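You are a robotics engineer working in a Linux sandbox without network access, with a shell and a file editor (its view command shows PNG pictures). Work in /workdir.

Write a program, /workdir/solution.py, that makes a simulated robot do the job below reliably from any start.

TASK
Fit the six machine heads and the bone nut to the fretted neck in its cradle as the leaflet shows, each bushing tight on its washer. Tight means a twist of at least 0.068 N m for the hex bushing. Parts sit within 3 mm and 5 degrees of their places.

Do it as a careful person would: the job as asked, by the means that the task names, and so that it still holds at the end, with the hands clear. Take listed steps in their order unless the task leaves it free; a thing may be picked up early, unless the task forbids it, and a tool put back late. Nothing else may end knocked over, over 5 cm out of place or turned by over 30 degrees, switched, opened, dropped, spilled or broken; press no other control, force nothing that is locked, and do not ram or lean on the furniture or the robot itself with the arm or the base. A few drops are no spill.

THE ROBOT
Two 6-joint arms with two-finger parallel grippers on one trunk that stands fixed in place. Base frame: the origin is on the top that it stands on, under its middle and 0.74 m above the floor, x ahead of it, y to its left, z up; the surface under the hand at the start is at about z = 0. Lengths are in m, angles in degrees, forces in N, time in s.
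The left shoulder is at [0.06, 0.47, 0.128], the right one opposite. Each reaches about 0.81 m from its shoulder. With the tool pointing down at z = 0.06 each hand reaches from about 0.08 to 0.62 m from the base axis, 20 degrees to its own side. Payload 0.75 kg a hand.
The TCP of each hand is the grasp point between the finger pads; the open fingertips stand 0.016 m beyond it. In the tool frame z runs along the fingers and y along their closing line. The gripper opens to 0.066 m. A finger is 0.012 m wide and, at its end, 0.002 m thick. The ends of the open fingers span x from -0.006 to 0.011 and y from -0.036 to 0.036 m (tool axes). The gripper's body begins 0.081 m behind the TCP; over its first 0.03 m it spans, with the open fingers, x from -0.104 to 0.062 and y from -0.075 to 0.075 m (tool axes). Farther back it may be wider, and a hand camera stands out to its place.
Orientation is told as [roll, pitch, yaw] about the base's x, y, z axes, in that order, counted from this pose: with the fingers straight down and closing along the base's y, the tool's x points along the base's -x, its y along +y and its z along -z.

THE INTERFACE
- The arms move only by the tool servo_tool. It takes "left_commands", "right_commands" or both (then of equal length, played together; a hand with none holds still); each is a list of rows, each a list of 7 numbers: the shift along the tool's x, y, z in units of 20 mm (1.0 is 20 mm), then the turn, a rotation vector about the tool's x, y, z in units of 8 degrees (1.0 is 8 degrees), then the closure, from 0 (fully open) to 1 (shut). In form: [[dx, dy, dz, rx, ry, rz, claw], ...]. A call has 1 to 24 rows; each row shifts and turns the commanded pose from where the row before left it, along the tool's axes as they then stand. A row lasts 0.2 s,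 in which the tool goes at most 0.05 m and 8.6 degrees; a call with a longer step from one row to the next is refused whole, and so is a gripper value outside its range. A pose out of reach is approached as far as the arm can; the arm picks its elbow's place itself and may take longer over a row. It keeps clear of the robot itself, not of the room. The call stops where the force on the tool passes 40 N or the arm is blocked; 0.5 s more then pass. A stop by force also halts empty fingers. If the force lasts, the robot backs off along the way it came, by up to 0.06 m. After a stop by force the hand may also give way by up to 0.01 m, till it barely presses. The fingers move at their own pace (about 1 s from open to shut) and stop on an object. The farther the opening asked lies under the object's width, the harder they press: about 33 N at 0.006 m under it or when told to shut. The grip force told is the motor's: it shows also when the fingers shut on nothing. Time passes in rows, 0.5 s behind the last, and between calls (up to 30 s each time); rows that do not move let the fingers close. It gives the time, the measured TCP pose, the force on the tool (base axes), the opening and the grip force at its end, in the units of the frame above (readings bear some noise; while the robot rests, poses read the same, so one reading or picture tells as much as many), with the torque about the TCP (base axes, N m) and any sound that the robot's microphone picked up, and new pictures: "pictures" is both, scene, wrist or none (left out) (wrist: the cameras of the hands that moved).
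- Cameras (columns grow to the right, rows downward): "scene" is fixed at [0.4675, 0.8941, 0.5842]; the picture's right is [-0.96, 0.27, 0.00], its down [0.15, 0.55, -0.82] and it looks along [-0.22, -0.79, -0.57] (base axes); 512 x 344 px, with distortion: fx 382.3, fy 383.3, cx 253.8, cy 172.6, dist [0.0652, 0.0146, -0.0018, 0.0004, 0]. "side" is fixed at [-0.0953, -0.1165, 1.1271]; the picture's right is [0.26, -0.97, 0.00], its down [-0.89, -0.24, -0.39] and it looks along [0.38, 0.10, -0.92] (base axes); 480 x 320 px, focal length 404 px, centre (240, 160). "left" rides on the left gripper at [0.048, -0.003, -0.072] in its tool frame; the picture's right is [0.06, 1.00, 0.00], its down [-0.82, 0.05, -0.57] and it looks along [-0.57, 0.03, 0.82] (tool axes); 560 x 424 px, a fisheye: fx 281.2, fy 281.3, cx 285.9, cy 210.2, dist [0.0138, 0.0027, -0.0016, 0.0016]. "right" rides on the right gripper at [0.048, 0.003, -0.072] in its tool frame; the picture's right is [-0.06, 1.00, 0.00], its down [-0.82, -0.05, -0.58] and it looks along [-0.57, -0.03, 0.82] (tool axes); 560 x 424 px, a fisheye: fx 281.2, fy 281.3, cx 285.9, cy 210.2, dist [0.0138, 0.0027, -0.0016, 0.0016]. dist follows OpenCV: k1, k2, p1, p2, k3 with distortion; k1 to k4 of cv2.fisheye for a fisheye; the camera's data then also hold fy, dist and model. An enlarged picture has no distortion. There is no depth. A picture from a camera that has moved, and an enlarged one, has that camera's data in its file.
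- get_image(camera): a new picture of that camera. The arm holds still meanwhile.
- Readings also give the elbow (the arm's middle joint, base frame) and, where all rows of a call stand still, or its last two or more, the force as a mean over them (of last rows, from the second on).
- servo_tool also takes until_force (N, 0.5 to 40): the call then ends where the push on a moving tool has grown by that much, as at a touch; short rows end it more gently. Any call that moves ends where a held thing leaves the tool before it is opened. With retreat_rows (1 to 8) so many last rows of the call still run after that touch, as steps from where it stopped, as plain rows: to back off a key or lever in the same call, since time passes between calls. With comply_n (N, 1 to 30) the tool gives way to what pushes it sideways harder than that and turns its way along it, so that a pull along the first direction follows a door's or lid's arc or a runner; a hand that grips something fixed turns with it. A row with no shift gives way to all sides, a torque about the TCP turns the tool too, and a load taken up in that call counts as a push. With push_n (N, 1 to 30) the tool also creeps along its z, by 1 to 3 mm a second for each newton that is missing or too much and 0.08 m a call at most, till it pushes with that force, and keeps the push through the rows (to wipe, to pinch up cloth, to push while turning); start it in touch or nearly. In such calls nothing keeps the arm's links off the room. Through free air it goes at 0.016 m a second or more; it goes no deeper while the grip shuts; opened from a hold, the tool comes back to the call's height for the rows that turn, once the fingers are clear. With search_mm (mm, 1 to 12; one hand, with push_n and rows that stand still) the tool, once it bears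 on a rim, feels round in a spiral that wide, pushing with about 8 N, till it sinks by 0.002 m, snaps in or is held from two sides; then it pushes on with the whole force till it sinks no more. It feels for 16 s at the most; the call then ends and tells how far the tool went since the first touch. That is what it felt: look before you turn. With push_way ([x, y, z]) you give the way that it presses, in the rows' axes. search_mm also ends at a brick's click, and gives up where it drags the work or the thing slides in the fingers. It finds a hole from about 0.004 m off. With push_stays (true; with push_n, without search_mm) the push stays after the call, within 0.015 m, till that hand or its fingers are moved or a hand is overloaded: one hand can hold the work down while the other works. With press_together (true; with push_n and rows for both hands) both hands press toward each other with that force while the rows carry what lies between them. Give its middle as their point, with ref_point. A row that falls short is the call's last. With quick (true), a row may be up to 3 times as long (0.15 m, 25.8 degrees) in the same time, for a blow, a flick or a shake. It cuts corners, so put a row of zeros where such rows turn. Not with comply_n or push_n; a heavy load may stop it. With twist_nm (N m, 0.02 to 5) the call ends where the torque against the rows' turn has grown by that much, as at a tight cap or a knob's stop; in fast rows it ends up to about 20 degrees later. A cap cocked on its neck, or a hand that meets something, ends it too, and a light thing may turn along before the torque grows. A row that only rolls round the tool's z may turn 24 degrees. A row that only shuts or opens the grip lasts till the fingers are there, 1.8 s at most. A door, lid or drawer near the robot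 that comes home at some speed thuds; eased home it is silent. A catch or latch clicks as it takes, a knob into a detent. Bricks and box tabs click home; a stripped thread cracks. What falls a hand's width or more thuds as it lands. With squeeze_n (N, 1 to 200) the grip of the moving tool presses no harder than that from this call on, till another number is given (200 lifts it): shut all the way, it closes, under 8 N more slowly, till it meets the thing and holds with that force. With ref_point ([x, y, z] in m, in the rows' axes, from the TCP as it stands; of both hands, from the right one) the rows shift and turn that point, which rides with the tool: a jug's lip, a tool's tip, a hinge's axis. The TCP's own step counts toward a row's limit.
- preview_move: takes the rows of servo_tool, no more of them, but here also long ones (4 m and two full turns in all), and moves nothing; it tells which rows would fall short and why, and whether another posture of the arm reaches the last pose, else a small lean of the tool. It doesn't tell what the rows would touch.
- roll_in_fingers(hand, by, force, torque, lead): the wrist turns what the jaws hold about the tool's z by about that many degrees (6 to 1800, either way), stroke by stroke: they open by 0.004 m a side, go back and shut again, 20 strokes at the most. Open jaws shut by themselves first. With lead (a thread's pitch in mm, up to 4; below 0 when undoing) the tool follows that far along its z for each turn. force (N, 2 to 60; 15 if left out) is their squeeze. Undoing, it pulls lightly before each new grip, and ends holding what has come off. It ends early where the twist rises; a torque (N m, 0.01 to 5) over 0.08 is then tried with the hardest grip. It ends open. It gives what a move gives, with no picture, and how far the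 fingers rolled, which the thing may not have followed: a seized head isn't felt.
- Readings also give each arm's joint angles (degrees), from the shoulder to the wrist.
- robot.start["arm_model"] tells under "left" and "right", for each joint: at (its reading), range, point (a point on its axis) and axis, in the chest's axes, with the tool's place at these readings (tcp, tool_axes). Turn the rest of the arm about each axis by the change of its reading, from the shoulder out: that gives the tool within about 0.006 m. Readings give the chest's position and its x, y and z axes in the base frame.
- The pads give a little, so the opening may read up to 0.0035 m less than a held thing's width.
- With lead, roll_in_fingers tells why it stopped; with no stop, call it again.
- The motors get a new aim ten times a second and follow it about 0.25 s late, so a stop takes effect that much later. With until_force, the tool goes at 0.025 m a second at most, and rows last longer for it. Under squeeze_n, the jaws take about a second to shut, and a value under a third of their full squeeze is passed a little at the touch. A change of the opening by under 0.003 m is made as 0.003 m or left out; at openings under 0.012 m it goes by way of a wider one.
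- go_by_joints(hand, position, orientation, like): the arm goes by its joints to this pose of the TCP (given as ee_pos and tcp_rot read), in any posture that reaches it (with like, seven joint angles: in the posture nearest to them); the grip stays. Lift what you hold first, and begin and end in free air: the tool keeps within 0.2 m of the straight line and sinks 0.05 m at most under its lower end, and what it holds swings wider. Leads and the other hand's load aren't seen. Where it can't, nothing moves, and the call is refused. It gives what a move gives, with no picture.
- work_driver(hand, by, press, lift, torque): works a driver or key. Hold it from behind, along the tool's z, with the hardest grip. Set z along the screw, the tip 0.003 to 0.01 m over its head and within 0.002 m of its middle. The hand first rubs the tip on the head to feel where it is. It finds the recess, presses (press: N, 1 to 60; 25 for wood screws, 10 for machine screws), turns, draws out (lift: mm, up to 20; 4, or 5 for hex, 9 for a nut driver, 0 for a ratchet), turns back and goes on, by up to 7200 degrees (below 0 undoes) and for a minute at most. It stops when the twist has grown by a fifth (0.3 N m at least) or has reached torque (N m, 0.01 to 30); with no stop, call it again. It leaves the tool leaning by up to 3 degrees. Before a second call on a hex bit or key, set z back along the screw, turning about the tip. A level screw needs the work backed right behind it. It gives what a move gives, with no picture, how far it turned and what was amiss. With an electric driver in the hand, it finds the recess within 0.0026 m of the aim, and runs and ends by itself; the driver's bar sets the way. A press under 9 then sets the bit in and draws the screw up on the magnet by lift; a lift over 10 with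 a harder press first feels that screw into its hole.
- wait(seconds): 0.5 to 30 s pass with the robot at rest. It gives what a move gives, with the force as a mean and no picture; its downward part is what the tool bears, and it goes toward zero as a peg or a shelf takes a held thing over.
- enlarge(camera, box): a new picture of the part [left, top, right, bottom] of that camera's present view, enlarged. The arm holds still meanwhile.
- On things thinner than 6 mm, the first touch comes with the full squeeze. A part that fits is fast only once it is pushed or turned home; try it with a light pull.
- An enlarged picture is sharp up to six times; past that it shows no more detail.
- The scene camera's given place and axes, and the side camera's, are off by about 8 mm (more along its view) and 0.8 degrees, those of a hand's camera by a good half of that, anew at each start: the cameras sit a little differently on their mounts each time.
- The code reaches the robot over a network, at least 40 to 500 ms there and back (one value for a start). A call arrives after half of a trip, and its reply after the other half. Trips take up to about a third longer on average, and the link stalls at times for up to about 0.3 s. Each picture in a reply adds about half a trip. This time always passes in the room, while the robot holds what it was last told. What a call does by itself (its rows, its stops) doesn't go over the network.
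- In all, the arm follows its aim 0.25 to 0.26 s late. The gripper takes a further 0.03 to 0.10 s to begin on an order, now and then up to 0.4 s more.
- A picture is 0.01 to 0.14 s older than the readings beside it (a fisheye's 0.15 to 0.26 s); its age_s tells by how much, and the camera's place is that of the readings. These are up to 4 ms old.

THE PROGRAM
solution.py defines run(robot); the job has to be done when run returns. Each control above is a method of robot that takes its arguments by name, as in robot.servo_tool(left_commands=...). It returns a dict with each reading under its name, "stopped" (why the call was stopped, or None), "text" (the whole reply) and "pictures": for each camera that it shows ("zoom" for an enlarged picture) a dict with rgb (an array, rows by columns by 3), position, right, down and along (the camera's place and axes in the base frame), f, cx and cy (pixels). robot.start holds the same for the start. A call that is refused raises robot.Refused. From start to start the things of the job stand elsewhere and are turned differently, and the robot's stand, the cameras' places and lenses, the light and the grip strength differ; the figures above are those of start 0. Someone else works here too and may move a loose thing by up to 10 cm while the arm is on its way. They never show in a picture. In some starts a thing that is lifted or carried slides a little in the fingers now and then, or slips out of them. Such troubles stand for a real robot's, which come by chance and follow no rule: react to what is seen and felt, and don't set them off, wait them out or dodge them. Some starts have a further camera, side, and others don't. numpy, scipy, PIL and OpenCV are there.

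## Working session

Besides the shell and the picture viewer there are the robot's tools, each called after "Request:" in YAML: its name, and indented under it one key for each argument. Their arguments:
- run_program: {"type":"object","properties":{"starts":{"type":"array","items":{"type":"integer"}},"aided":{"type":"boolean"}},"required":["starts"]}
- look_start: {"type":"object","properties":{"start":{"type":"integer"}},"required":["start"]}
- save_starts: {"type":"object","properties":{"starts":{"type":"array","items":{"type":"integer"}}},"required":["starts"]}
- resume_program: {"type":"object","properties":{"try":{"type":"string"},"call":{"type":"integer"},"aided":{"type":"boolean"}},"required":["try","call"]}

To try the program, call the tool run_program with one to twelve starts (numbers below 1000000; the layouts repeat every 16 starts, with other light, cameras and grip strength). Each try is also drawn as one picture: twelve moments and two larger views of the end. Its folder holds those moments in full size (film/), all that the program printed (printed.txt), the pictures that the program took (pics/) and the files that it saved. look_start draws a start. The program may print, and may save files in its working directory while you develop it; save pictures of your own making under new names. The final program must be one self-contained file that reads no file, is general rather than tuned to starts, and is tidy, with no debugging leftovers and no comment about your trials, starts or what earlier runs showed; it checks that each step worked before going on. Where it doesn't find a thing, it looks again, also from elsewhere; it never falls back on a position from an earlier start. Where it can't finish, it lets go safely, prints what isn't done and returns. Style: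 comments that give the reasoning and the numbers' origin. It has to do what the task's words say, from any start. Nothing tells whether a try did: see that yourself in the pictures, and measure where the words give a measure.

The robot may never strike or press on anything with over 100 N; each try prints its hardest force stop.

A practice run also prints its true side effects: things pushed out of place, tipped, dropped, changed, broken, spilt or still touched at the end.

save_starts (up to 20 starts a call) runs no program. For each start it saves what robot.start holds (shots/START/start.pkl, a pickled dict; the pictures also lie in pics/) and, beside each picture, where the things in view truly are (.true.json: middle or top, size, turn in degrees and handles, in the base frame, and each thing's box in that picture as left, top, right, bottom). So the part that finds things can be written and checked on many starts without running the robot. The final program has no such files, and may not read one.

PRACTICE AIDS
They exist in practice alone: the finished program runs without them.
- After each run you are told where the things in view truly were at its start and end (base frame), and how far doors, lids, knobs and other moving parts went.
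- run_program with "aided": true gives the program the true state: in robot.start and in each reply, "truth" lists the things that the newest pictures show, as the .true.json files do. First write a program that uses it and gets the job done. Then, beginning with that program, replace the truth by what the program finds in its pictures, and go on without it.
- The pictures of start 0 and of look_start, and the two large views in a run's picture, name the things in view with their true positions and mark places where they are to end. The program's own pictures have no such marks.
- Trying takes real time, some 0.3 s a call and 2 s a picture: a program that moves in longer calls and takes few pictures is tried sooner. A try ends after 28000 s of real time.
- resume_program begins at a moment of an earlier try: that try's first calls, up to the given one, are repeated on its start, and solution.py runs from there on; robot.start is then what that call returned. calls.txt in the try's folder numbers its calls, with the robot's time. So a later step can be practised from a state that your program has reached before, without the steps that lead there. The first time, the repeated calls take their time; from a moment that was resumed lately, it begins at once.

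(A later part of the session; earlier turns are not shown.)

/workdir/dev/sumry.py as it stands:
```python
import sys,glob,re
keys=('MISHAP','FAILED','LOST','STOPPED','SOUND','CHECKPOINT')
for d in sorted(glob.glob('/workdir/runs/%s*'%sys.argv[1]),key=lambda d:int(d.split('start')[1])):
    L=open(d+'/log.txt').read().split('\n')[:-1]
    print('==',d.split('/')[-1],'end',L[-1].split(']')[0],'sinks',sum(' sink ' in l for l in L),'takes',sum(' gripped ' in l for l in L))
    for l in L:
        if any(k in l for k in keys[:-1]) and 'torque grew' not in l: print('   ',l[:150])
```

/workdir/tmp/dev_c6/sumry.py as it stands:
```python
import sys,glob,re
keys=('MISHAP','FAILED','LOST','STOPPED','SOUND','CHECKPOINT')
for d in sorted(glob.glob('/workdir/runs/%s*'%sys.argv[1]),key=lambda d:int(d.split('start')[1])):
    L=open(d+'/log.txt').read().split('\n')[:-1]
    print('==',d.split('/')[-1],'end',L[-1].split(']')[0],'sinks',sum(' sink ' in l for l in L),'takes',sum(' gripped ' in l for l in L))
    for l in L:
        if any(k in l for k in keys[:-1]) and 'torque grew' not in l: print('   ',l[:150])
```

Request:
run_program:
  starts: [43,40,102,111,106,108,101,105,96,97,103,109]

```text
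start 43: the program ran to its end; ended at 1872 s after 1190 calls; force stops 0; side effects: none; picture: runs/032_start43/film.png
truly, at the start (base frame, m): fretted maple neck middle [0.424, -0.229, 0.014], turned -91.0 degrees; slotted bone nut middle [0.492, -0.109, 0.005], turned -160.0 degrees; machine head middle [0.293, 0.189, 0.02], turned -93.0 degrees; dished washer middle [0.426, 0.312, 0.018], turned -82.0 degrees; machine head middle [0.58, 0.422, 0.02], turned 153.0 degrees; dished washer middle [0.431, 0.278, 0.018], turned -82.0 degrees; machine head middle [0.139, 0.13, 0.02], turned 143.0 degrees; dished washer middle [0.436, 0.245, 0.018], turned -82.0 degrees; machine head middle [0.296, 0.297, 0.02], turned 72.0 degrees; dished washer middle [0.441, 0.211, 0.018], turned -82.0 degrees; machine head middle [0.352, 0.363, 0.02], turned 42.0 degrees; dished washer middle [0.446, 0.177, 0.018], turned -82.0 degrees; machine head middle [0.116, 0.253, 0.02], turned -116.0 degrees; hex bushing middle [0.5, 0.085, 0.005], turned 30.0 degrees; hex bushing middle [0.375, 0.422, 0.005], turned 130.0 degrees; hex bushing middle [0.506, -0.038, 0.005], turned 108.0 degrees
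truly, at the end (base frame, m): fretted maple neck middle [0.298, -0.198, 0.047], turned -90.0 degrees; slotted bone nut middle [0.297, -0.052, 0.061], turned 90.0 degrees; machine head middle [0.264, 0.09, 0.042], turned 87.0 degrees; dished washer middle [0.317, 0.087, 0.048], turned 47.0 degrees; machine head middle [0.264, 0.009, 0.042], turned 88.0 degrees; dished washer middle [0.277, 0.087, 0.048], turned 60.0 degrees; machine head middle [0.264, 0.049, 0.042], turned 87.0 degrees; dished washer middle [0.317, 0.047, 0.048], turned 87.0 degrees; machine head middle [0.33, 0.085, 0.042], turned -92.0 degrees; dished washer middle [0.277, 0.047, 0.048], turned 130.0 degrees; machine head middle [0.33, 0.045, 0.042], turned -93.0 degrees; dished washer middle [0.317, 0.007, 0.048], turned 140.0 degrees; machine head middle [0.33, 0.005, 0.042], turned -93.0 degrees; dished washer middle [0.277, 0.007, 0.048], turned 131.0 degrees; hex bushing middle [0.277, 0.087, 0.046], turned 31.0 degrees; hex bushing middle [0.317, 0.087, 0.046], turned 154.0 degrees
done

start 40: the program ran to its end; ended at 1828 s after 1135 calls; force stops 0; side effects: none; picture: runs/032_start40/film.png
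truly, at the start (base frame, m): fretted maple neck middle [0.41, -0.144, 0.014], turned -91.0 degrees; slotted bone nut middle [0.506, 0.047, 0.005], turned -102.0 degrees; machine head middle [0.374, 0.557, 0.02], turned 63.0 degrees; dished washer middle [0.457, 0.455, 0.018], turned -90.0 degrees; machine head middle [0.32, 0.285, 0.02], turned 98.0 degrees; dished washer middle [0.457, 0.421, 0.018], turned -90.0 degrees; machine head middle [0.451, 0.568, 0.02], turned -84.0 degrees; dished washer middle [0.457, 0.387, 0.018], turned -90.0 degrees; machine head middle [0.323, 0.391, 0.02], turned -13.0 degrees; dished washer middle [0.457, 0.353, 0.018], turned -90.0 degrees; machine head middle [0.174, 0.527, 0.02], turned -179.0 degrees; dished washer middle [0.457, 0.319, 0.018], turned -90.0 degrees; machine head middle [0.242, 0.292, 0.02], turned -15.0 degrees; hex bushing middle [0.573, 0.386, 0.005], turned -92.0 degrees; hex bushing middle [0.554, 0.526, 0.005], turned 46.0 degrees; hex bushing middle [0.487, 0.208, 0.005], turned 12.0 degrees
truly, at the end (base frame, m): fretted maple neck middle [0.298, -0.098, 0.047], turned -90.0 degrees; slotted bone nut middle [0.297, 0.049, 0.061], turned 90.0 degrees; machine head middle [0.264, 0.149, 0.042], turned 88.0 degrees; machine head middle [0.329, 0.185, 0.042], turned -93.0 degrees; dished washer middle [0.276, 0.187, 0.048], turned -64.0 degrees; machine head middle [0.264, 0.109, 0.042], turned 88.0 degrees; dished washer middle [0.317, 0.148, 0.048], turned -105.0 degrees; machine head middle [0.263, 0.189, 0.042], turned 87.0 degrees; dished washer middle [0.277, 0.147, 0.048], turned -168.0 degrees; machine head middle [0.33, 0.105, 0.042], turned -92.0 degrees; dished washer middle [0.317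, 0.107, 0.048], turned 53.0 degrees; machine head middle [0.33, 0.145, 0.042], turned -92.0 degrees; dished washer middle [0.277, 0.107, 0.048], turned 54.0 degrees; hex bushing middle [0.277, 0.147, 0.046], turned 167.0 degrees; hex bushing middle [0.276, 0.187, 0.046], turned 118.0 degrees; hex bushing middle [0.277, 0.107, 0.046], turned -18.0 degrees
done

start 102: the program ran to its end; ended at 2249 s after 1238 calls; force stops 0; side effects: none; picture: runs/032_start102/film.png
truly, at the start (base frame, m): fretted maple neck middle [0.369, -0.194, 0.014], turned -89.0 degrees; slotted bone nut middle [0.451, -0.01, 0.005], turned -33.0 degrees; machine head middle [0.096, 0.302, 0.02], turned 76.0 degrees; dished washer middle [0.406, 0.346, 0.018], turned -93.0 degrees; machine head middle [0.091, 0.12, 0.02], turned -149.0 degrees; dished washer middle [0.405, 0.312, 0.018], turned -93.0 degrees; machine head middle [0.118, 0.19, 0.02], turned 41.0 degrees; dished washer middle [0.403, 0.279, 0.018], turned -93.0 degrees; machine head middle [0.33, 0.384, 0.02], turned -22.0 degrees; dished washer middle [0.402, 0.245, 0.018], turned -93.0 degrees; machine head middle [0.614, 0.334, 0.02], turned -98.0 degrees; dished washer middle [0.4, 0.211, 0.018], turned -93.0 degrees; machine head middle [0.246, 0.319, 0.02], turned 24.0 degrees; dished washer middle [0.398, 0.177, 0.018], turned -93.0 degrees; hex bushing middle [0.577, 0.25, 0.005], turned 74.0 degrees; hex bushing middle [0.503, 0.231, 0.005], turned 47.0 degrees
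truly, at the end (base frame, m): fretted maple neck middle [0.248, -0.199, 0.047], turned -90.0 degrees; slotted bone nut middle [0.247, -0.053, 0.061], turned 90.0 degrees; machine head middle [0.28, 0.005, 0.042], turned -93.0 degrees; machine head middle [0.28, 0.045, 0.042], turned -93.0 degrees; machine head middle [0.214, 0.089, 0.042], turned 87.0 degrees; machine head middle [0.28, 0.085, 0.042], turned -94.0 degrees; machine head middle [0.214, 0.009, 0.042], turned 87.0 degrees; machine head middle [0.214, 0.049, 0.042], turned 87.0 degrees; hex bushing middle [0.227, 0.087, 0.046], turned -49.0 degrees; hex bushing middle [0.267, 0.047, 0.046], turned -31.0 degrees; hex bushing middle [0.267, 0.087, 0.046], turned 132.0 degrees; hex bushing middle [0.267, 0.007, 0.046], turned -22.0 degrees; hex bushing middle [0.227, 0.047, 0.046], turned 12.0 degrees; red nut driver middle [0.501, -0.338, 0.031], turned -87.0 degrees; bushing board middle [0.42, 0.261, 0.01], turned -94.0 degrees; neck cradle middle [0.247, -0.195, 0.023], turned -90.0 degrees
done

start 111: the program ran to its end; ended at 1802 s after 1116 calls; force stops 0; side effects: none; picture: runs/032_start111/film.png
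truly, at the start (base frame, m): fretted maple neck middle [0.358, -0.188, 0.014], turned -90.0 degrees; slotted bone nut middle [0.588, 0.231, 0.005], turned 21.0 degrees; machine head middle [0.298, 0.408, 0.02], turned 32.0 degrees; dished washer middle [0.407, 0.405, 0.018], turned -90.0 degrees; machine head middle [0.199, 0.242, 0.02], turned 156.0 degrees; dished washer middle [0.407, 0.371, 0.018], turned -90.0 degrees; machine head middle [0.342, 0.47, 0.02], turned 86.0 degrees; dished washer middle [0.407, 0.337, 0.018], turned -90.0 degrees; machine head middle [0.298, 0.331, 0.02], turned 160.0 degrees; dished washer middle [0.407, 0.303, 0.018], turned -90.0 degrees; machine head middle [0.581, 0.292, 0.02], turned 132.0 degrees; dished washer middle [0.407, 0.269, 0.018], turned -90.0 degrees; machine head middle [0.136, 0.356, 0.02], turned -127.0 degrees; hex bushing middle [0.602, 0.372, 0.005], turned -13.0 degrees; hex bushing middle [0.152, 0.122, 0.005], turned 141.0 degrees; hex bushing middle [0.633, 0.364, 0.005], turned 175.0 degrees
truly, at the end (base frame, m): fretted maple neck middle [0.248, -0.15, 0.047], turned -90.0 degrees; slotted bone nut middle [0.588, 0.231, 0.005], turned 21.0 degrees; machine head middle [0.214, 0.138, 0.042], turned 90.0 degrees; dished washer middle [0.333, 0.232, 0.001], turned 2.0 degrees; machine head middle [0.28, 0.095, 0.042], turned -90.0 degrees; machine head middle [0.214, 0.058, 0.042], turned 90.0 degrees; machine head middle [0.28, 0.135, 0.042], turned -90.0 degrees; machine head middle [0.28, 0.055, 0.042], turned -90.0 degrees; machine head middle [0.214, 0.098, 0.042], turned 90.0 degrees; hex bushing middle [0.602, 0.372, 0.005], turned -13.0 degrees; hex bushing middle [0.152, 0.122, 0.005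], turned 141.0 degrees; hex bushing middle [0.633, 0.364, 0.005], turned 175.0 degrees; hex bushing middle [0.223, 0.296, 0.005], turned -70.0 degrees; hex bushing middle [0.424, 0.0, 0.005], turned -151.0 degrees; hex bushing middle [0.639, 0.419, 0.005], turned 38.0 degrees; bushing board middle [0.426, 0.32, 0.01], turned -90.0 degrees
FAILED washer 6 a washer is not in sight

start 106: the program ran to its end; ended at 2160 s after 1246 calls; force stops 0; side effects: none; picture: runs/032_start106/film.png
truly, at the start (base frame, m): fretted maple neck middle [0.413, -0.172, 0.014], turned -90.0 degrees; slotted bone nut middle [0.481, 0.099, 0.005], turned 9.0 degrees; machine head middle [0.382, 0.274, 0.02], turned -161.0 degrees; dished washer middle [0.453, 0.392, 0.018], turned -96.0 degrees; machine head middle [0.385, 0.387, 0.02], turned -175.0 degrees; dished washer middle [0.45, 0.358, 0.018], turned -96.0 degrees; machine head middle [0.289, 0.353, 0.02], turned 115.0 degrees; dished washer middle [0.446, 0.325, 0.018], turned -96.0 degrees; machine head middle [0.314, 0.414, 0.02], turned 88.0 degrees; dished washer middle [0.443, 0.291, 0.018], turned -96.0 degrees; machine head middle [0.59, 0.473, 0.02], turned -166.0 degrees; dished washer middle [0.439, 0.257, 0.018], turned -96.0 degrees; machine head middle [0.673, 0.245, 0.02], turned 29.0 degrees; dished washer middle [0.436, 0.223, 0.018], turned -96.0 degrees; hex bushing middle [0.482, 0.473, 0.005], turned -19.0 degrees; hex bushing middle [0.342, 0.327, 0.005], turned 151.0 degrees
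truly, at the end (base frame, m): fretted maple neck middle [0.298, -0.149, 0.047], turned -90.0 degrees; slotted bone nut middle [0.481, 0.099, 0.005], turned 9.0 degrees; machine head middle [0.33, 0.136, 0.042], turned -91.0 degrees; dished washer middle [0.386, 0.158, 0.001], turned 170.0 degrees; machine head middle [0.33, 0.056, 0.042], turned -91.0 degrees; machine head middle [0.264, 0.139, 0.042], turned 90.0 degrees; dished washer middle [0.317, 0.097, 0.048], turned 114.0 degrees; machine head middle [0.33, 0.096, 0.042], turned -90.0 degrees; machine head middle [0.264, 0.059, 0.042], turned 90.0 degrees; dished washer middle [0.317, 0.057, 0.048], turned 155.0 degrees; machine head middle [0.264, 0.099, 0.042], turned 90.0 degrees; hex bushing middle [0.482, 0.473, 0.005], turned -19.0 degrees; hex bushing middle [0.342, 0.327, 0.005], turned 151.0 degrees; hex bushing middle [0.334, 0.294, 0.005], turned 29.0 degrees; hex bushing middle [0.499, 0.039, 0.005], turned 154.0 degrees; hex bushing middle [0.441, 0.492, 0.005], turned 60.0 degrees
FAILED washer 6 a washer is not in sight

start 108: the program ran to its end; ended at 1680 s after 1212 calls; force stops 0; side effects: none; picture: runs/032_start108/film.png
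truly, at the start (base frame, m): fretted maple neck middle [0.414, -0.2, 0.014], turned -90.0 degrees; slotted bone nut middle [0.648, 0.346, 0.005], turned 70.0 degrees; machine head middle [0.169, 0.092, 0.02], turned 68.0 degrees; dished washer middle [0.457, 0.355, 0.018], turned -90.0 degrees; machine head middle [0.344, 0.314, 0.02], turned -3.0 degrees; dished washer middle [0.457, 0.321, 0.018], turned -90.0 degrees; machine head middle [0.125, 0.353, 0.02], turned 57.0 degrees; dished washer middle [0.457, 0.287, 0.018], turned -90.0 degrees; machine head middle [0.692, 0.249, 0.02], turned -84.0 degrees; dished washer middle [0.457, 0.253, 0.018], turned -90.0 degrees; machine head middle [0.172, 0.177, 0.02], turned -138.0 degrees; dished washer middle [0.457, 0.219, 0.018], turned -90.0 degrees; machine head middle [0.24, 0.264, 0.02], turned 170.0 degrees; dished washer middle [0.457, 0.185, 0.018], turned -90.0 degrees; hex bushing middle [0.347, 0.419, 0.005], turned 166.0 degrees; hex bushing middle [0.384, 0.26, 0.005], turned -50.0 degrees
truly, at the end (base frame, m): fretted maple neck middle [0.298, -0.198, 0.047], turned -90.0 degrees; slotted bone nut middle [0.298, -0.052, 0.061], turned 90.0 degrees; machine head middle [0.264, 0.09, 0.042], turned 87.0 degrees; dished washer middle [0.317, 0.088, 0.048], turned 95.0 degrees; machine head middle [0.33, 0.085, 0.042], turned -93.0 degrees; dished washer middle [0.277, 0.087, 0.048], turned -30.0 degrees; machine head middle [0.33, 0.005, 0.042], turned -93.0 degrees; dished washer middle [0.317, 0.047, 0.048], turned -98.0 degrees; machine head middle [0.264, 0.01, 0.042], turned 87.0 degrees; dished washer middle [0.277, 0.047, 0.048], turned -97.0 degrees; machine head middle [0.33, 0.045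, 0.042], turned -93.0 degrees; dished washer middle [0.317, 0.007, 0.048], turned -90.0 degrees; machine head middle [0.264, 0.049, 0.042], turned 87.0 degrees; dished washer middle [0.277, 0.007, 0.048], turned 139.0 degrees; hex bushing middle [0.317, 0.007, 0.046], turned 148.0 degrees; hex bushing middle [0.277, 0.087, 0.046], turned -20.0 degrees
done

start 101: the program ran to its end; ended at 11 s after 8 calls; force stops 0; side effects: none; picture: runs/032_start101/film.png
truly, at the start (base frame, m): fretted maple neck middle [0.42, -0.253, 0.014], turned -92.0 degrees; slotted bone nut middle [0.476, 0.12, 0.005], turned -28.0 degrees; machine head middle [0.279, 0.281, 0.02], turned 42.0 degrees; dished washer middle [0.48, 0.372, 0.018], turned -88.0 degrees; machine head middle [0.354, 0.195, 0.02], turned 43.0 degrees; dished washer middle [0.481, 0.338, 0.018], turned -88.0 degrees; machine head middle [0.125, 0.24, 0.02], turned 95.0 degrees; dished washer middle [0.482, 0.304, 0.018], turned -88.0 degrees; machine head middle [0.3, 0.199, 0.02], turned 7.0 degrees; machine head middle [0.226, 0.2, 0.02], turned 113.0 degrees; machine head middle [0.372, 0.304, 0.02], turned -99.0 degrees; hex bushing middle [0.517, 0.089, 0.005], turned 54.0 degrees; hex bushing middle [0.441, 0.287, 0.005], turned 67.0 degrees; hex bushing middle [0.507, 0.494, 0.005], turned 103.0 degrees; hex bushing middle [0.643, 0.203, 0.005], turned -46.0 degrees; hex bushing middle [0.707, 0.186, 0.005], turned 25.0 degrees
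truly, at the end (base frame, m): fretted maple neck middle [0.42, -0.253, 0.014], turned -92.0 degrees; slotted bone nut middle [0.476, 0.12, 0.005], turned -28.0 degrees; machine head middle [0.279, 0.281, 0.02], turned 42.0 degrees; dished washer middle [0.48, 0.372, 0.018], turned -88.0 degrees; machine head middle [0.354, 0.195, 0.02], turned 43.0 degrees; dished washer middle [0.481, 0.338, 0.018], turned -88.0 degrees; machine head middle [0.125, 0.24, 0.02], turned 95.0 degrees; dished washer middle [0.482, 0.304, 0.018], turned -88.0 degrees; machine head middle [0.3, 0.199, 0.02], turned 7.0 degrees; dished washer middle [0.483, 0.27, 0.018], turned -88.0 degrees; machine head middle [0.226, 0.2, 0.02], turned 113.0 degrees; dished washer middle [0.484, 0.236, 0.018], turned -88.0 degrees; machine head middle [0.372, 0.304, 0.02], turned -99.0 degrees; dished washer middle [0.485, 0.202, 0.018], turned -88.0 degrees; hex bushing middle [0.517, 0.089, 0.005], turned 54.0 degrees; hex bushing middle [0.441, 0.287, 0.005], turned 67.0 degrees
FAILED finding the parts the left camera does not show the fingers

start 105: the program ran to its end; ended at 1906 s after 1208 calls; force stops 0; side effects: none; picture: runs/032_start105/film.png
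truly, at the start (base frame, m): fretted maple neck middle [0.42, -0.292, 0.014], turned -92.0 degrees; slotted bone nut middle [0.423, 0.101, 0.005], turned 2.0 degrees; machine head middle [0.233, 0.376, 0.02], turned -1.0 degrees; machine head middle [0.315, 0.268, 0.02], turned 123.0 degrees; dished washer middle [0.463, 0.324, 0.018], turned -90.0 degrees; machine head middle [0.255, 0.266, 0.02], turned -5.0 degrees; dished washer middle [0.462, 0.29, 0.018], turned -90.0 degrees; machine head middle [0.476, 0.421, 0.02], turned 105.0 degrees; dished washer middle [0.462, 0.256, 0.018], turned -90.0 degrees; machine head middle [0.348, 0.202, 0.02], turned -42.0 degrees; dished washer middle [0.462, 0.222, 0.018], turned -90.0 degrees; machine head middle [0.339, 0.343, 0.02], turned -34.0 degrees; hex bushing middle [0.688, 0.28, 0.005], turned 126.0 degrees; hex bushing middle [0.558, 0.242, 0.005], turned 75.0 degrees; hex bushing middle [0.521, 0.466, 0.005], turned -102.0 degrees; hex bushing middle [0.139, 0.019, 0.005], turned 88.0 degrees
truly, at the end (base frame, m): fretted maple neck middle [0.298, -0.198, 0.047], turned -90.0 degrees; slotted bone nut middle [0.298, -0.052, 0.061], turned -90.0 degrees; machine head middle [0.264, 0.009, 0.042], turned 87.0 degrees; machine head middle [0.264, 0.09, 0.042], turned 86.0 degrees; machine head middle [0.33, 0.005, 0.042], turned -92.0 degrees; machine head middle [0.264, 0.049, 0.042], turned 87.0 degrees; machine head middle [0.33, 0.086, 0.042], turned -91.0 degrees; machine head middle [0.33, 0.045, 0.042], turned -93.0 degrees; hex bushing middle [0.317, 0.007, 0.046], turned 144.0 degrees; hex bushing middle [0.317, 0.088, 0.046], turned 158.0 degrees; hex bushing middle [0.277, 0.007, 0.046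], turned 68.0 degrees; red nut driver middle [0.536, -0.361, 0.031], turned -71.0 degrees; bushing board middle [0.482, 0.273, 0.01], turned -90.0 degrees; neck cradle middle [0.297, -0.195, 0.023], turned -90.0 degrees; care tray middle [0.447, 0.801, 0.014], turned -90.0 degrees
done

start 96: the program ran to its end; ended at 1725 s after 1148 calls; force stops 0; side effects: none; picture: runs/032_start96/film.png
truly, at the start (base frame, m): fretted maple neck middle [0.416, -0.225, 0.014], turned -88.0 degrees; slotted bone nut middle [0.093, -0.011, 0.005], turned 179.0 degrees; machine head middle [0.267, 0.454, 0.02], turned -42.0 degrees; dished washer middle [0.447, 0.347, 0.018], turned -90.0 degrees; machine head middle [0.271, 0.231, 0.02], turned 109.0 degrees; dished washer middle [0.447, 0.313, 0.018], turned -90.0 degrees; machine head middle [0.375, 0.2, 0.02], turned 161.0 degrees; dished washer middle [0.447, 0.279, 0.018], turned -90.0 degrees; machine head middle [0.289, 0.293, 0.02], turned 32.0 degrees; dished washer middle [0.447, 0.245, 0.018], turned -90.0 degrees; machine head middle [0.628, 0.415, 0.02], turned 7.0 degrees; dished washer middle [0.447, 0.211, 0.018], turned -90.0 degrees; machine head middle [0.206, 0.298, 0.02], turned -131.0 degrees; dished washer middle [0.447, 0.177, 0.018], turned -90.0 degrees; hex bushing middle [0.612, 0.224, 0.005], turned -87.0 degrees; hex bushing middle [0.552, 0.237, 0.005], turned 71.0 degrees
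truly, at the end (base frame, m): fretted maple neck middle [0.298, -0.198, 0.047], turned -90.0 degrees; slotted bone nut middle [0.297, -0.052, 0.061], turned -90.0 degrees; machine head middle [0.33, 0.005, 0.042], turned -93.0 degrees; machine head middle [0.264, 0.049, 0.042], turned 88.0 degrees; machine head middle [0.264, 0.089, 0.042], turned 87.0 degrees; machine head middle [0.33, 0.085, 0.042], turned -92.0 degrees; dished washer middle [0.277, 0.048, 0.048], turned 105.0 degrees; machine head middle [0.264, 0.009, 0.042], turned 87.0 degrees; dished washer middle [0.317, 0.007, 0.048], turned 14.0 degrees; machine head middle [0.33, 0.045, 0.042], turned -93.0 degrees; dished washer middle [0.277, 0.007, 0.048], turned 112.0 degrees; hex bushing middle [0.317, 0.007, 0.046], turned 133.0 degrees; hex bushing middle [0.317, 0.047, 0.046], turned 139.0 degrees; hex bushing middle [0.277, 0.047, 0.046], turned -2.0 degrees; hex bushing middle [0.277, 0.007, 0.046], turned 30.0 degrees; hex bushing middle [0.277, 0.087, 0.046], turned 120.0 degrees
done

start 97: the program crashed; ended at 1638 s after 1116 calls; force stops 0; side effects: tn nut is still touched; picture: runs/032_start97/film.png
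truly, at the start (base frame, m): fretted maple neck middle [0.403, -0.222, 0.014], turned -90.0 degrees; slotted bone nut middle [0.125, 0.094, 0.005], turned -167.0 degrees; machine head middle [0.142, 0.223, 0.02], turned 67.0 degrees; dished washer middle [0.457, 0.355, 0.018], turned -90.0 degrees; machine head middle [0.489, 0.092, 0.02], turned 51.0 degrees; dished washer middle [0.457, 0.321, 0.018], turned -90.0 degrees; machine head middle [0.363, 0.271, 0.02], turned 170.0 degrees; dished washer middle [0.457, 0.287, 0.018], turned -90.0 degrees; machine head middle [0.588, 0.198, 0.02], turned 140.0 degrees; dished washer middle [0.457, 0.253, 0.018], turned -90.0 degrees; machine head middle [0.222, 0.335, 0.02], turned -15.0 degrees; dished washer middle [0.457, 0.219, 0.018], turned -90.0 degrees; machine head middle [0.59, 0.334, 0.02], turned -104.0 degrees; dished washer middle [0.457, 0.185, 0.018], turned -90.0 degrees; hex bushing middle [0.369, 0.421, 0.005], turned -93.0 degrees; hex bushing middle [0.338, 0.36, 0.005], turned 23.0 degrees
truly, at the end (base frame, m): fretted maple neck middle [0.298, -0.199, 0.047], turned -90.0 degrees; slotted bone nut middle [0.125, 0.093, 0.109], turned -166.0 degrees; machine head middle [0.264, 0.049, 0.042], turned 87.0 degrees; dished washer middle [0.317, 0.087, 0.048], turned -15.0 degrees; machine head middle [0.264, 0.089, 0.042], turned 88.0 degrees; dished washer middle [0.277, 0.087, 0.048], turned -158.0 degrees; machine head middle [0.33, 0.085, 0.042], turned -93.0 degrees; machine head middle [0.33, 0.045, 0.042], turned -93.0 degrees; dished washer middle [0.277, 0.047, 0.048], turned 108.0 degrees; machine head middle [0.33, 0.005, 0.042], turned -93.0 degrees; dished washer middle [0.317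, 0.007, 0.048], turned 170.0 degrees; machine head middle [0.264, 0.009, 0.042], turned 87.0 degrees; dished washer middle [0.277, 0.007, 0.048], turned 94.0 degrees; hex bushing middle [0.317, 0.047, 0.046], turned 148.0 degrees; hex bushing middle [0.277, 0.087, 0.046], turned 138.0 degrees; hex bushing middle [0.277, 0.047, 0.046], turned -91.0 degrees
FAILED nut there is no free way for the left hand
Traceback (most recent call last):
  File "solution.py", line 2000, in run
    dev_run(Job(Counted(robot)))
    ~~~~~~~^^^^^^^^^^^^^^^^^^^^^
  File "solution.py", line 1996, in dev_run
    job.attempt(job.leave)
    ~~~~~~~~~~~^^^^^^^^^^^
  File "solution.py", line 1887, in attempt
    raise Failed(reason)
<run_path>.Failed: there is no free way for the left hand

start 103: the program ran to its end; ended at 2216 s after 1158 calls; force stops 0; side effects: none; picture: runs/032_start103/film.png
truly, at the start (base frame, m): fretted maple neck middle [0.432, -0.206, 0.014], turned -90.0 degrees; slotted bone nut middle [0.544, 0.131, 0.005], turned 18.0 degrees; machine head middle [0.209, 0.386, 0.02], turned 180.0 degrees; dished washer middle [0.457, 0.355, 0.018], turned -90.0 degrees; machine head middle [0.541, 0.432, 0.02], turned 57.0 degrees; dished washer middle [0.457, 0.321, 0.018], turned -90.0 degrees; machine head middle [0.424, 0.444, 0.02], turned -100.0 degrees; dished washer middle [0.457, 0.287, 0.018], turned -90.0 degrees; machine head middle [0.351, 0.283, 0.02], turned -50.0 degrees; dished washer middle [0.457, 0.253, 0.018], turned -90.0 degrees; machine head middle [0.158, 0.246, 0.02], turned 17.0 degrees; dished washer middle [0.457, 0.219, 0.018], turned -90.0 degrees; machine head middle [0.33, 0.214, 0.02], turned -125.0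 degrees; dished washer middle [0.457, 0.185, 0.018], turned -90.0 degrees; hex bushing middle [0.584, 0.289, 0.005], turned 32.0 degrees; hex bushing middle [0.105, 0.31, 0.005], turned -111.0 degrees
truly, at the end (base frame, m): fretted maple neck middle [0.298, -0.199, 0.047], turned -90.0 degrees; slotted bone nut middle [0.297, -0.053, 0.061], turned 90.0 degrees; machine head middle [0.33, 0.005, 0.042], turned -91.0 degrees; dished washer middle [0.317, 0.087, 0.048], turned 103.0 degrees; machine head middle [0.264, 0.008, 0.042], turned 90.0 degrees; dished washer middle [0.277, 0.087, 0.048], turned 175.0 degrees; machine head middle [0.33, 0.045, 0.042], turned -93.0 degrees; machine head middle [0.264, 0.089, 0.042], turned 87.0 degrees; machine head middle [0.264, 0.049, 0.042], turned 88.0 degrees; dished washer middle [0.317, 0.007, 0.048], turned 107.0 degrees; machine head middle [0.33, 0.085, 0.042], turned -94.0 degrees; hex bushing middle [0.277, 0.007, 0.046], turned 69.0 degrees; hex bushing middle [0.317, 0.047, 0.046], turned -7.0 degrees; hex bushing middle [0.317, 0.007, 0.046], turned 13.0 degrees; red nut driver middle [0.506, -0.293, 0.031], turned -96.0 degrees; bushing board middle [0.476, 0.27, 0.01], turned -90.0 degrees
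done

start 109: the program ran to its end; ended at 2104 s after 1160 calls; force stops 0; side effects: none; picture: runs/032_start109/film.png
truly, at the start (base frame, m): fretted maple neck middle [0.433, -0.301, 0.014], turned -90.0 degrees; slotted bone nut middle [0.395, 0.068, 0.005], turned -81.0 degrees; machine head middle [0.171, 0.339, 0.02], turned -167.0 degrees; dished washer middle [0.457, 0.355, 0.018], turned -90.0 degrees; machine head middle [0.6, 0.324, 0.02], turned -179.0 degrees; dished washer middle [0.457, 0.321, 0.018], turned -90.0 degrees; machine head middle [0.285, 0.403, 0.02], turned -9.0 degrees; dished washer middle [0.457, 0.287, 0.018], turned -90.0 degrees; machine head middle [0.373, 0.435, 0.02], turned 65.0 degrees; dished washer middle [0.457, 0.253, 0.018], turned -90.0 degrees; machine head middle [0.473, 0.101, 0.02], turned -48.0 degrees; dished washer middle [0.457, 0.219, 0.018], turned -90.0 degrees; machine head middle [0.356, 0.213, 0.02], turned -168.0 degrees; dished washer middle [0.457, 0.185, 0.018], turned -90.0 degrees; hex bushing middle [0.27, 0.181, 0.005], turned 138.0 degrees; hex bushing middle [0.389, 0.145, 0.005], turned 95.0 degrees
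truly, at the end (base frame, m): fretted maple neck middle [0.298, -0.198, 0.047], turned -90.0 degrees; slotted bone nut middle [0.298, -0.052, 0.061], turned -90.0 degrees; machine head middle [0.33, 0.005, 0.042], turned -93.0 degrees; dished washer middle [0.317, 0.087, 0.048], turned -30.0 degrees; machine head middle [0.264, 0.009, 0.042], turned 87.0 degrees; dished washer middle [0.277, 0.087, 0.048], turned 130.0 degrees; machine head middle [0.33, 0.045, 0.042], turned -93.0 degrees; machine head middle [0.264, 0.049, 0.042], turned 87.0 degrees; machine head middle [0.264, 0.09, 0.042], turned 87.0 degrees; dished washer middle [0.317, 0.007, 0.048], turned -74.0 degrees; machine head middle [0.33, 0.085, 0.042], turned -93.0 degrees; hex bushing middle [0.317, 0.007, 0.046], turned 168.0 degrees; hex bushing middle [0.317, 0.087, 0.046], turned -16.0 degrees; hex bushing middle [0.277, 0.007, 0.046], turned 100.0 degrees; hex bushing middle [0.277, 0.087, 0.046], turned 123.0 degrees; hex bushing middle [0.277, 0.047, 0.046], turned 134.0 degrees
done
```

```bash
cd /workdir && python3 dev/sumry.py 032 | head -150 && wc -l dev/*.py
```

```text
== 032_start40 end [1133 1822 sinks 19 takes 22
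    [88 174] MISHAP a machine head is no longer where it was
    [144 265] MISHAP a machine head is no longer where it was
    [547 790] MISHAP the fingers do not get to the bushing
    [555 817] MISHAP the fingers do not get to the bushing
    [563 845] MISHAP the fingers do not get to the bushing
    [571 873] MISHAP the fingers do not get to the bushing
    [583 907] STOPPED servo_tool stopped in row 12 (left hand): the held thing left the tool; the commanded pose is now the measured one
    [583 907] MISHAP the bushing slipped from the fingers
    [585 909] LOST bushing [164.22 212.28  29.34] #173
== 032_start43 end [1188 1865 sinks 24 takes 22
    [81 161] MISHAP a machine head is no longer where it was
    [672 989] MISHAP a bushing has shifted in the fingers
== 032_start96 end [1146 1719 sinks 21 takes 23
    [146 242] MISHAP a machine head is no longer where it was
== 032_start97 end [1116 1638 sinks 20 takes 21
    [1113 1632] MISHAP there is no free way for the left hand
    [1114 1634] MISHAP there is no free way for the left hand
    [1115 1636] MISHAP there is no free way for the left hand
    [1116 1638] MISHAP there is no free way for the left hand
    [1116 1638] MISHAP there is no free way for the left hand
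    [1116 1638] MISHAP there is no free way for the left hand
    [1116 1638] MISHAP there is no free way for the left hand
    [1116 1638] MISHAP there is no free way for the left hand
    [1116 1638] MISHAP there is no free way for the left hand
    [1116 1638] MISHAP there is no free way for the left hand
    [1116 1638] FAILED nut there is no free way for the left hand
    [1116 1638] MISHAP there is no free way for the left hand
    [1116 1638] MISHAP there is no free way for the left hand
    [1116 1638] MISHAP there is no free way for the left hand
    [1116 1638] MISHAP there is no free way for the left hand
    [1116 1638] MISHAP there is no free way for the left hand
    [1116 1638] MISHAP there is no free way for the left hand
    [1116 1638] MISHAP there is no free way for the left hand
    [1116 1638] MISHAP there is no free way for the left hand
    [1116 1638] MISHAP there is no free way for the left hand
    [1116 1638] MISHAP there is no free way for the left hand
== 032_start101 end [6 4 sinks 0 takes 0
    [6 4] FAILED finding the parts the left camera does not show the fingers
== 032_start102 end [1236 2241 sinks 21 takes 27
    [75 174] MISHAP a machine head is no longer where it was
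    [277 490] STOPPED servo_tool stopped in row 6 (right hand): the held thing left the tool; the commanded pose is now the measured one
    [277 490] MISHAP the neck slipped from the fingers
    [278 490] LOST neck [366.65  47.27  82.43] #99
    [282 500] MISHAP the neck has been moved
    [664 1138] STOPPED servo_tool stopped in row 1 (left hand): the held thing left the tool; the commanded pose is now the measured one
    [664 1138] MISHAP the bushing slipped from the fingers
    [665 1138] LOST bushing [329.05 228.72 100.45] #180
    [807 1411] MISHAP a bushing has shifted in the fingers
== 032_start103 end [1156 2208 sinks 20 takes 24
== 032_start105 end [1206 1899 sinks 21 takes 25
    [103 184] MISHAP a machine head is no longer where it was
    [546 779] MISHAP a bushing has shifted in the fingers
    [779 1166] MISHAP a bushing has been moved
    [1154 1830] MISHAP a nut has shifted in the fingers
== 032_start106 end [1244 2154 sinks 11 takes 14
    [463 806] STOPPED servo_tool stopped in row 11 (left hand): the held thing left the tool; the commanded pose is now the measured one
    [463 806] MISHAP the washer slipped from the fingers
    [465 808] LOST washer [312.36 140.45  71.86] #143
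    [549 955] MISHAP a washer is not in sight
    [636 1099] MISHAP a washer is not in sight
    [724 1254] MISHAP a washer is not in sight
    [812 1405] MISHAP a washer is not in sight
    [901 1551] MISHAP a washer is not in sight
    [986 1704] MISHAP a washer is not in sight
    [1070 1855] MISHAP a washer is not in sight
    [1158 2002] MISHAP a washer is not in sight
    [1244 2154] MISHAP a washer is not in sight
    [1244 2154] FAILED washer 6 a washer is not in sight
== 032_start108 end [1210 1675 sinks 21 takes 24
    [1169 1621] MISHAP the fingers missed the nut
== 032_start109 end [1158 2096 sinks 19 takes 23
== 032_start111 end [1114 1796 sinks 12 takes 14
    [504 789] STOPPED servo_tool stopped in row 16 (left hand): the held thing left the tool; the commanded pose is now the measured one
    [504 789] MISHAP the washer slipped from the fingers
    [506 790] LOST washer [330.71 201.98  79.25] #149
    [579 914] MISHAP a washer is not in sight
    [649 1028] MISHAP a washer is not in sight
    [727 1159] MISHAP a washer is not in sight
    [803 1283] MISHAP a washer is not in sight
    [824 1314] MISHAP a washer is no longer where it was
    [899 1428] MISHAP a washer is not in sight
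    [969 1554] MISHAP a washer is not in sight
    [1046 1680] MISHAP a washer is not in sight
    [1114 1796] MISHAP a washer is not in sight
    [1114 1796] FAILED washer 6 a washer is not in sight
    81 dev/a_base.py
   344 dev/b_vision.py
   233 dev/c_arm.py
   142 dev/d_parts.py
    69 dev/dbg.py
    45 dev/e_calib.py
     2 dev/ed.py
   203 dev/f_find.py
   137 dev/g_bench.py
   101 dev/h_plan.py
   283 dev/i_hands.py
   325 dev/j_job.py
    33 dev/kin.py
    10 dev/mont.py
     6 dev/show.py
     7 dev/sumry.py
   102 dev/y_note.py
  2123 total
```

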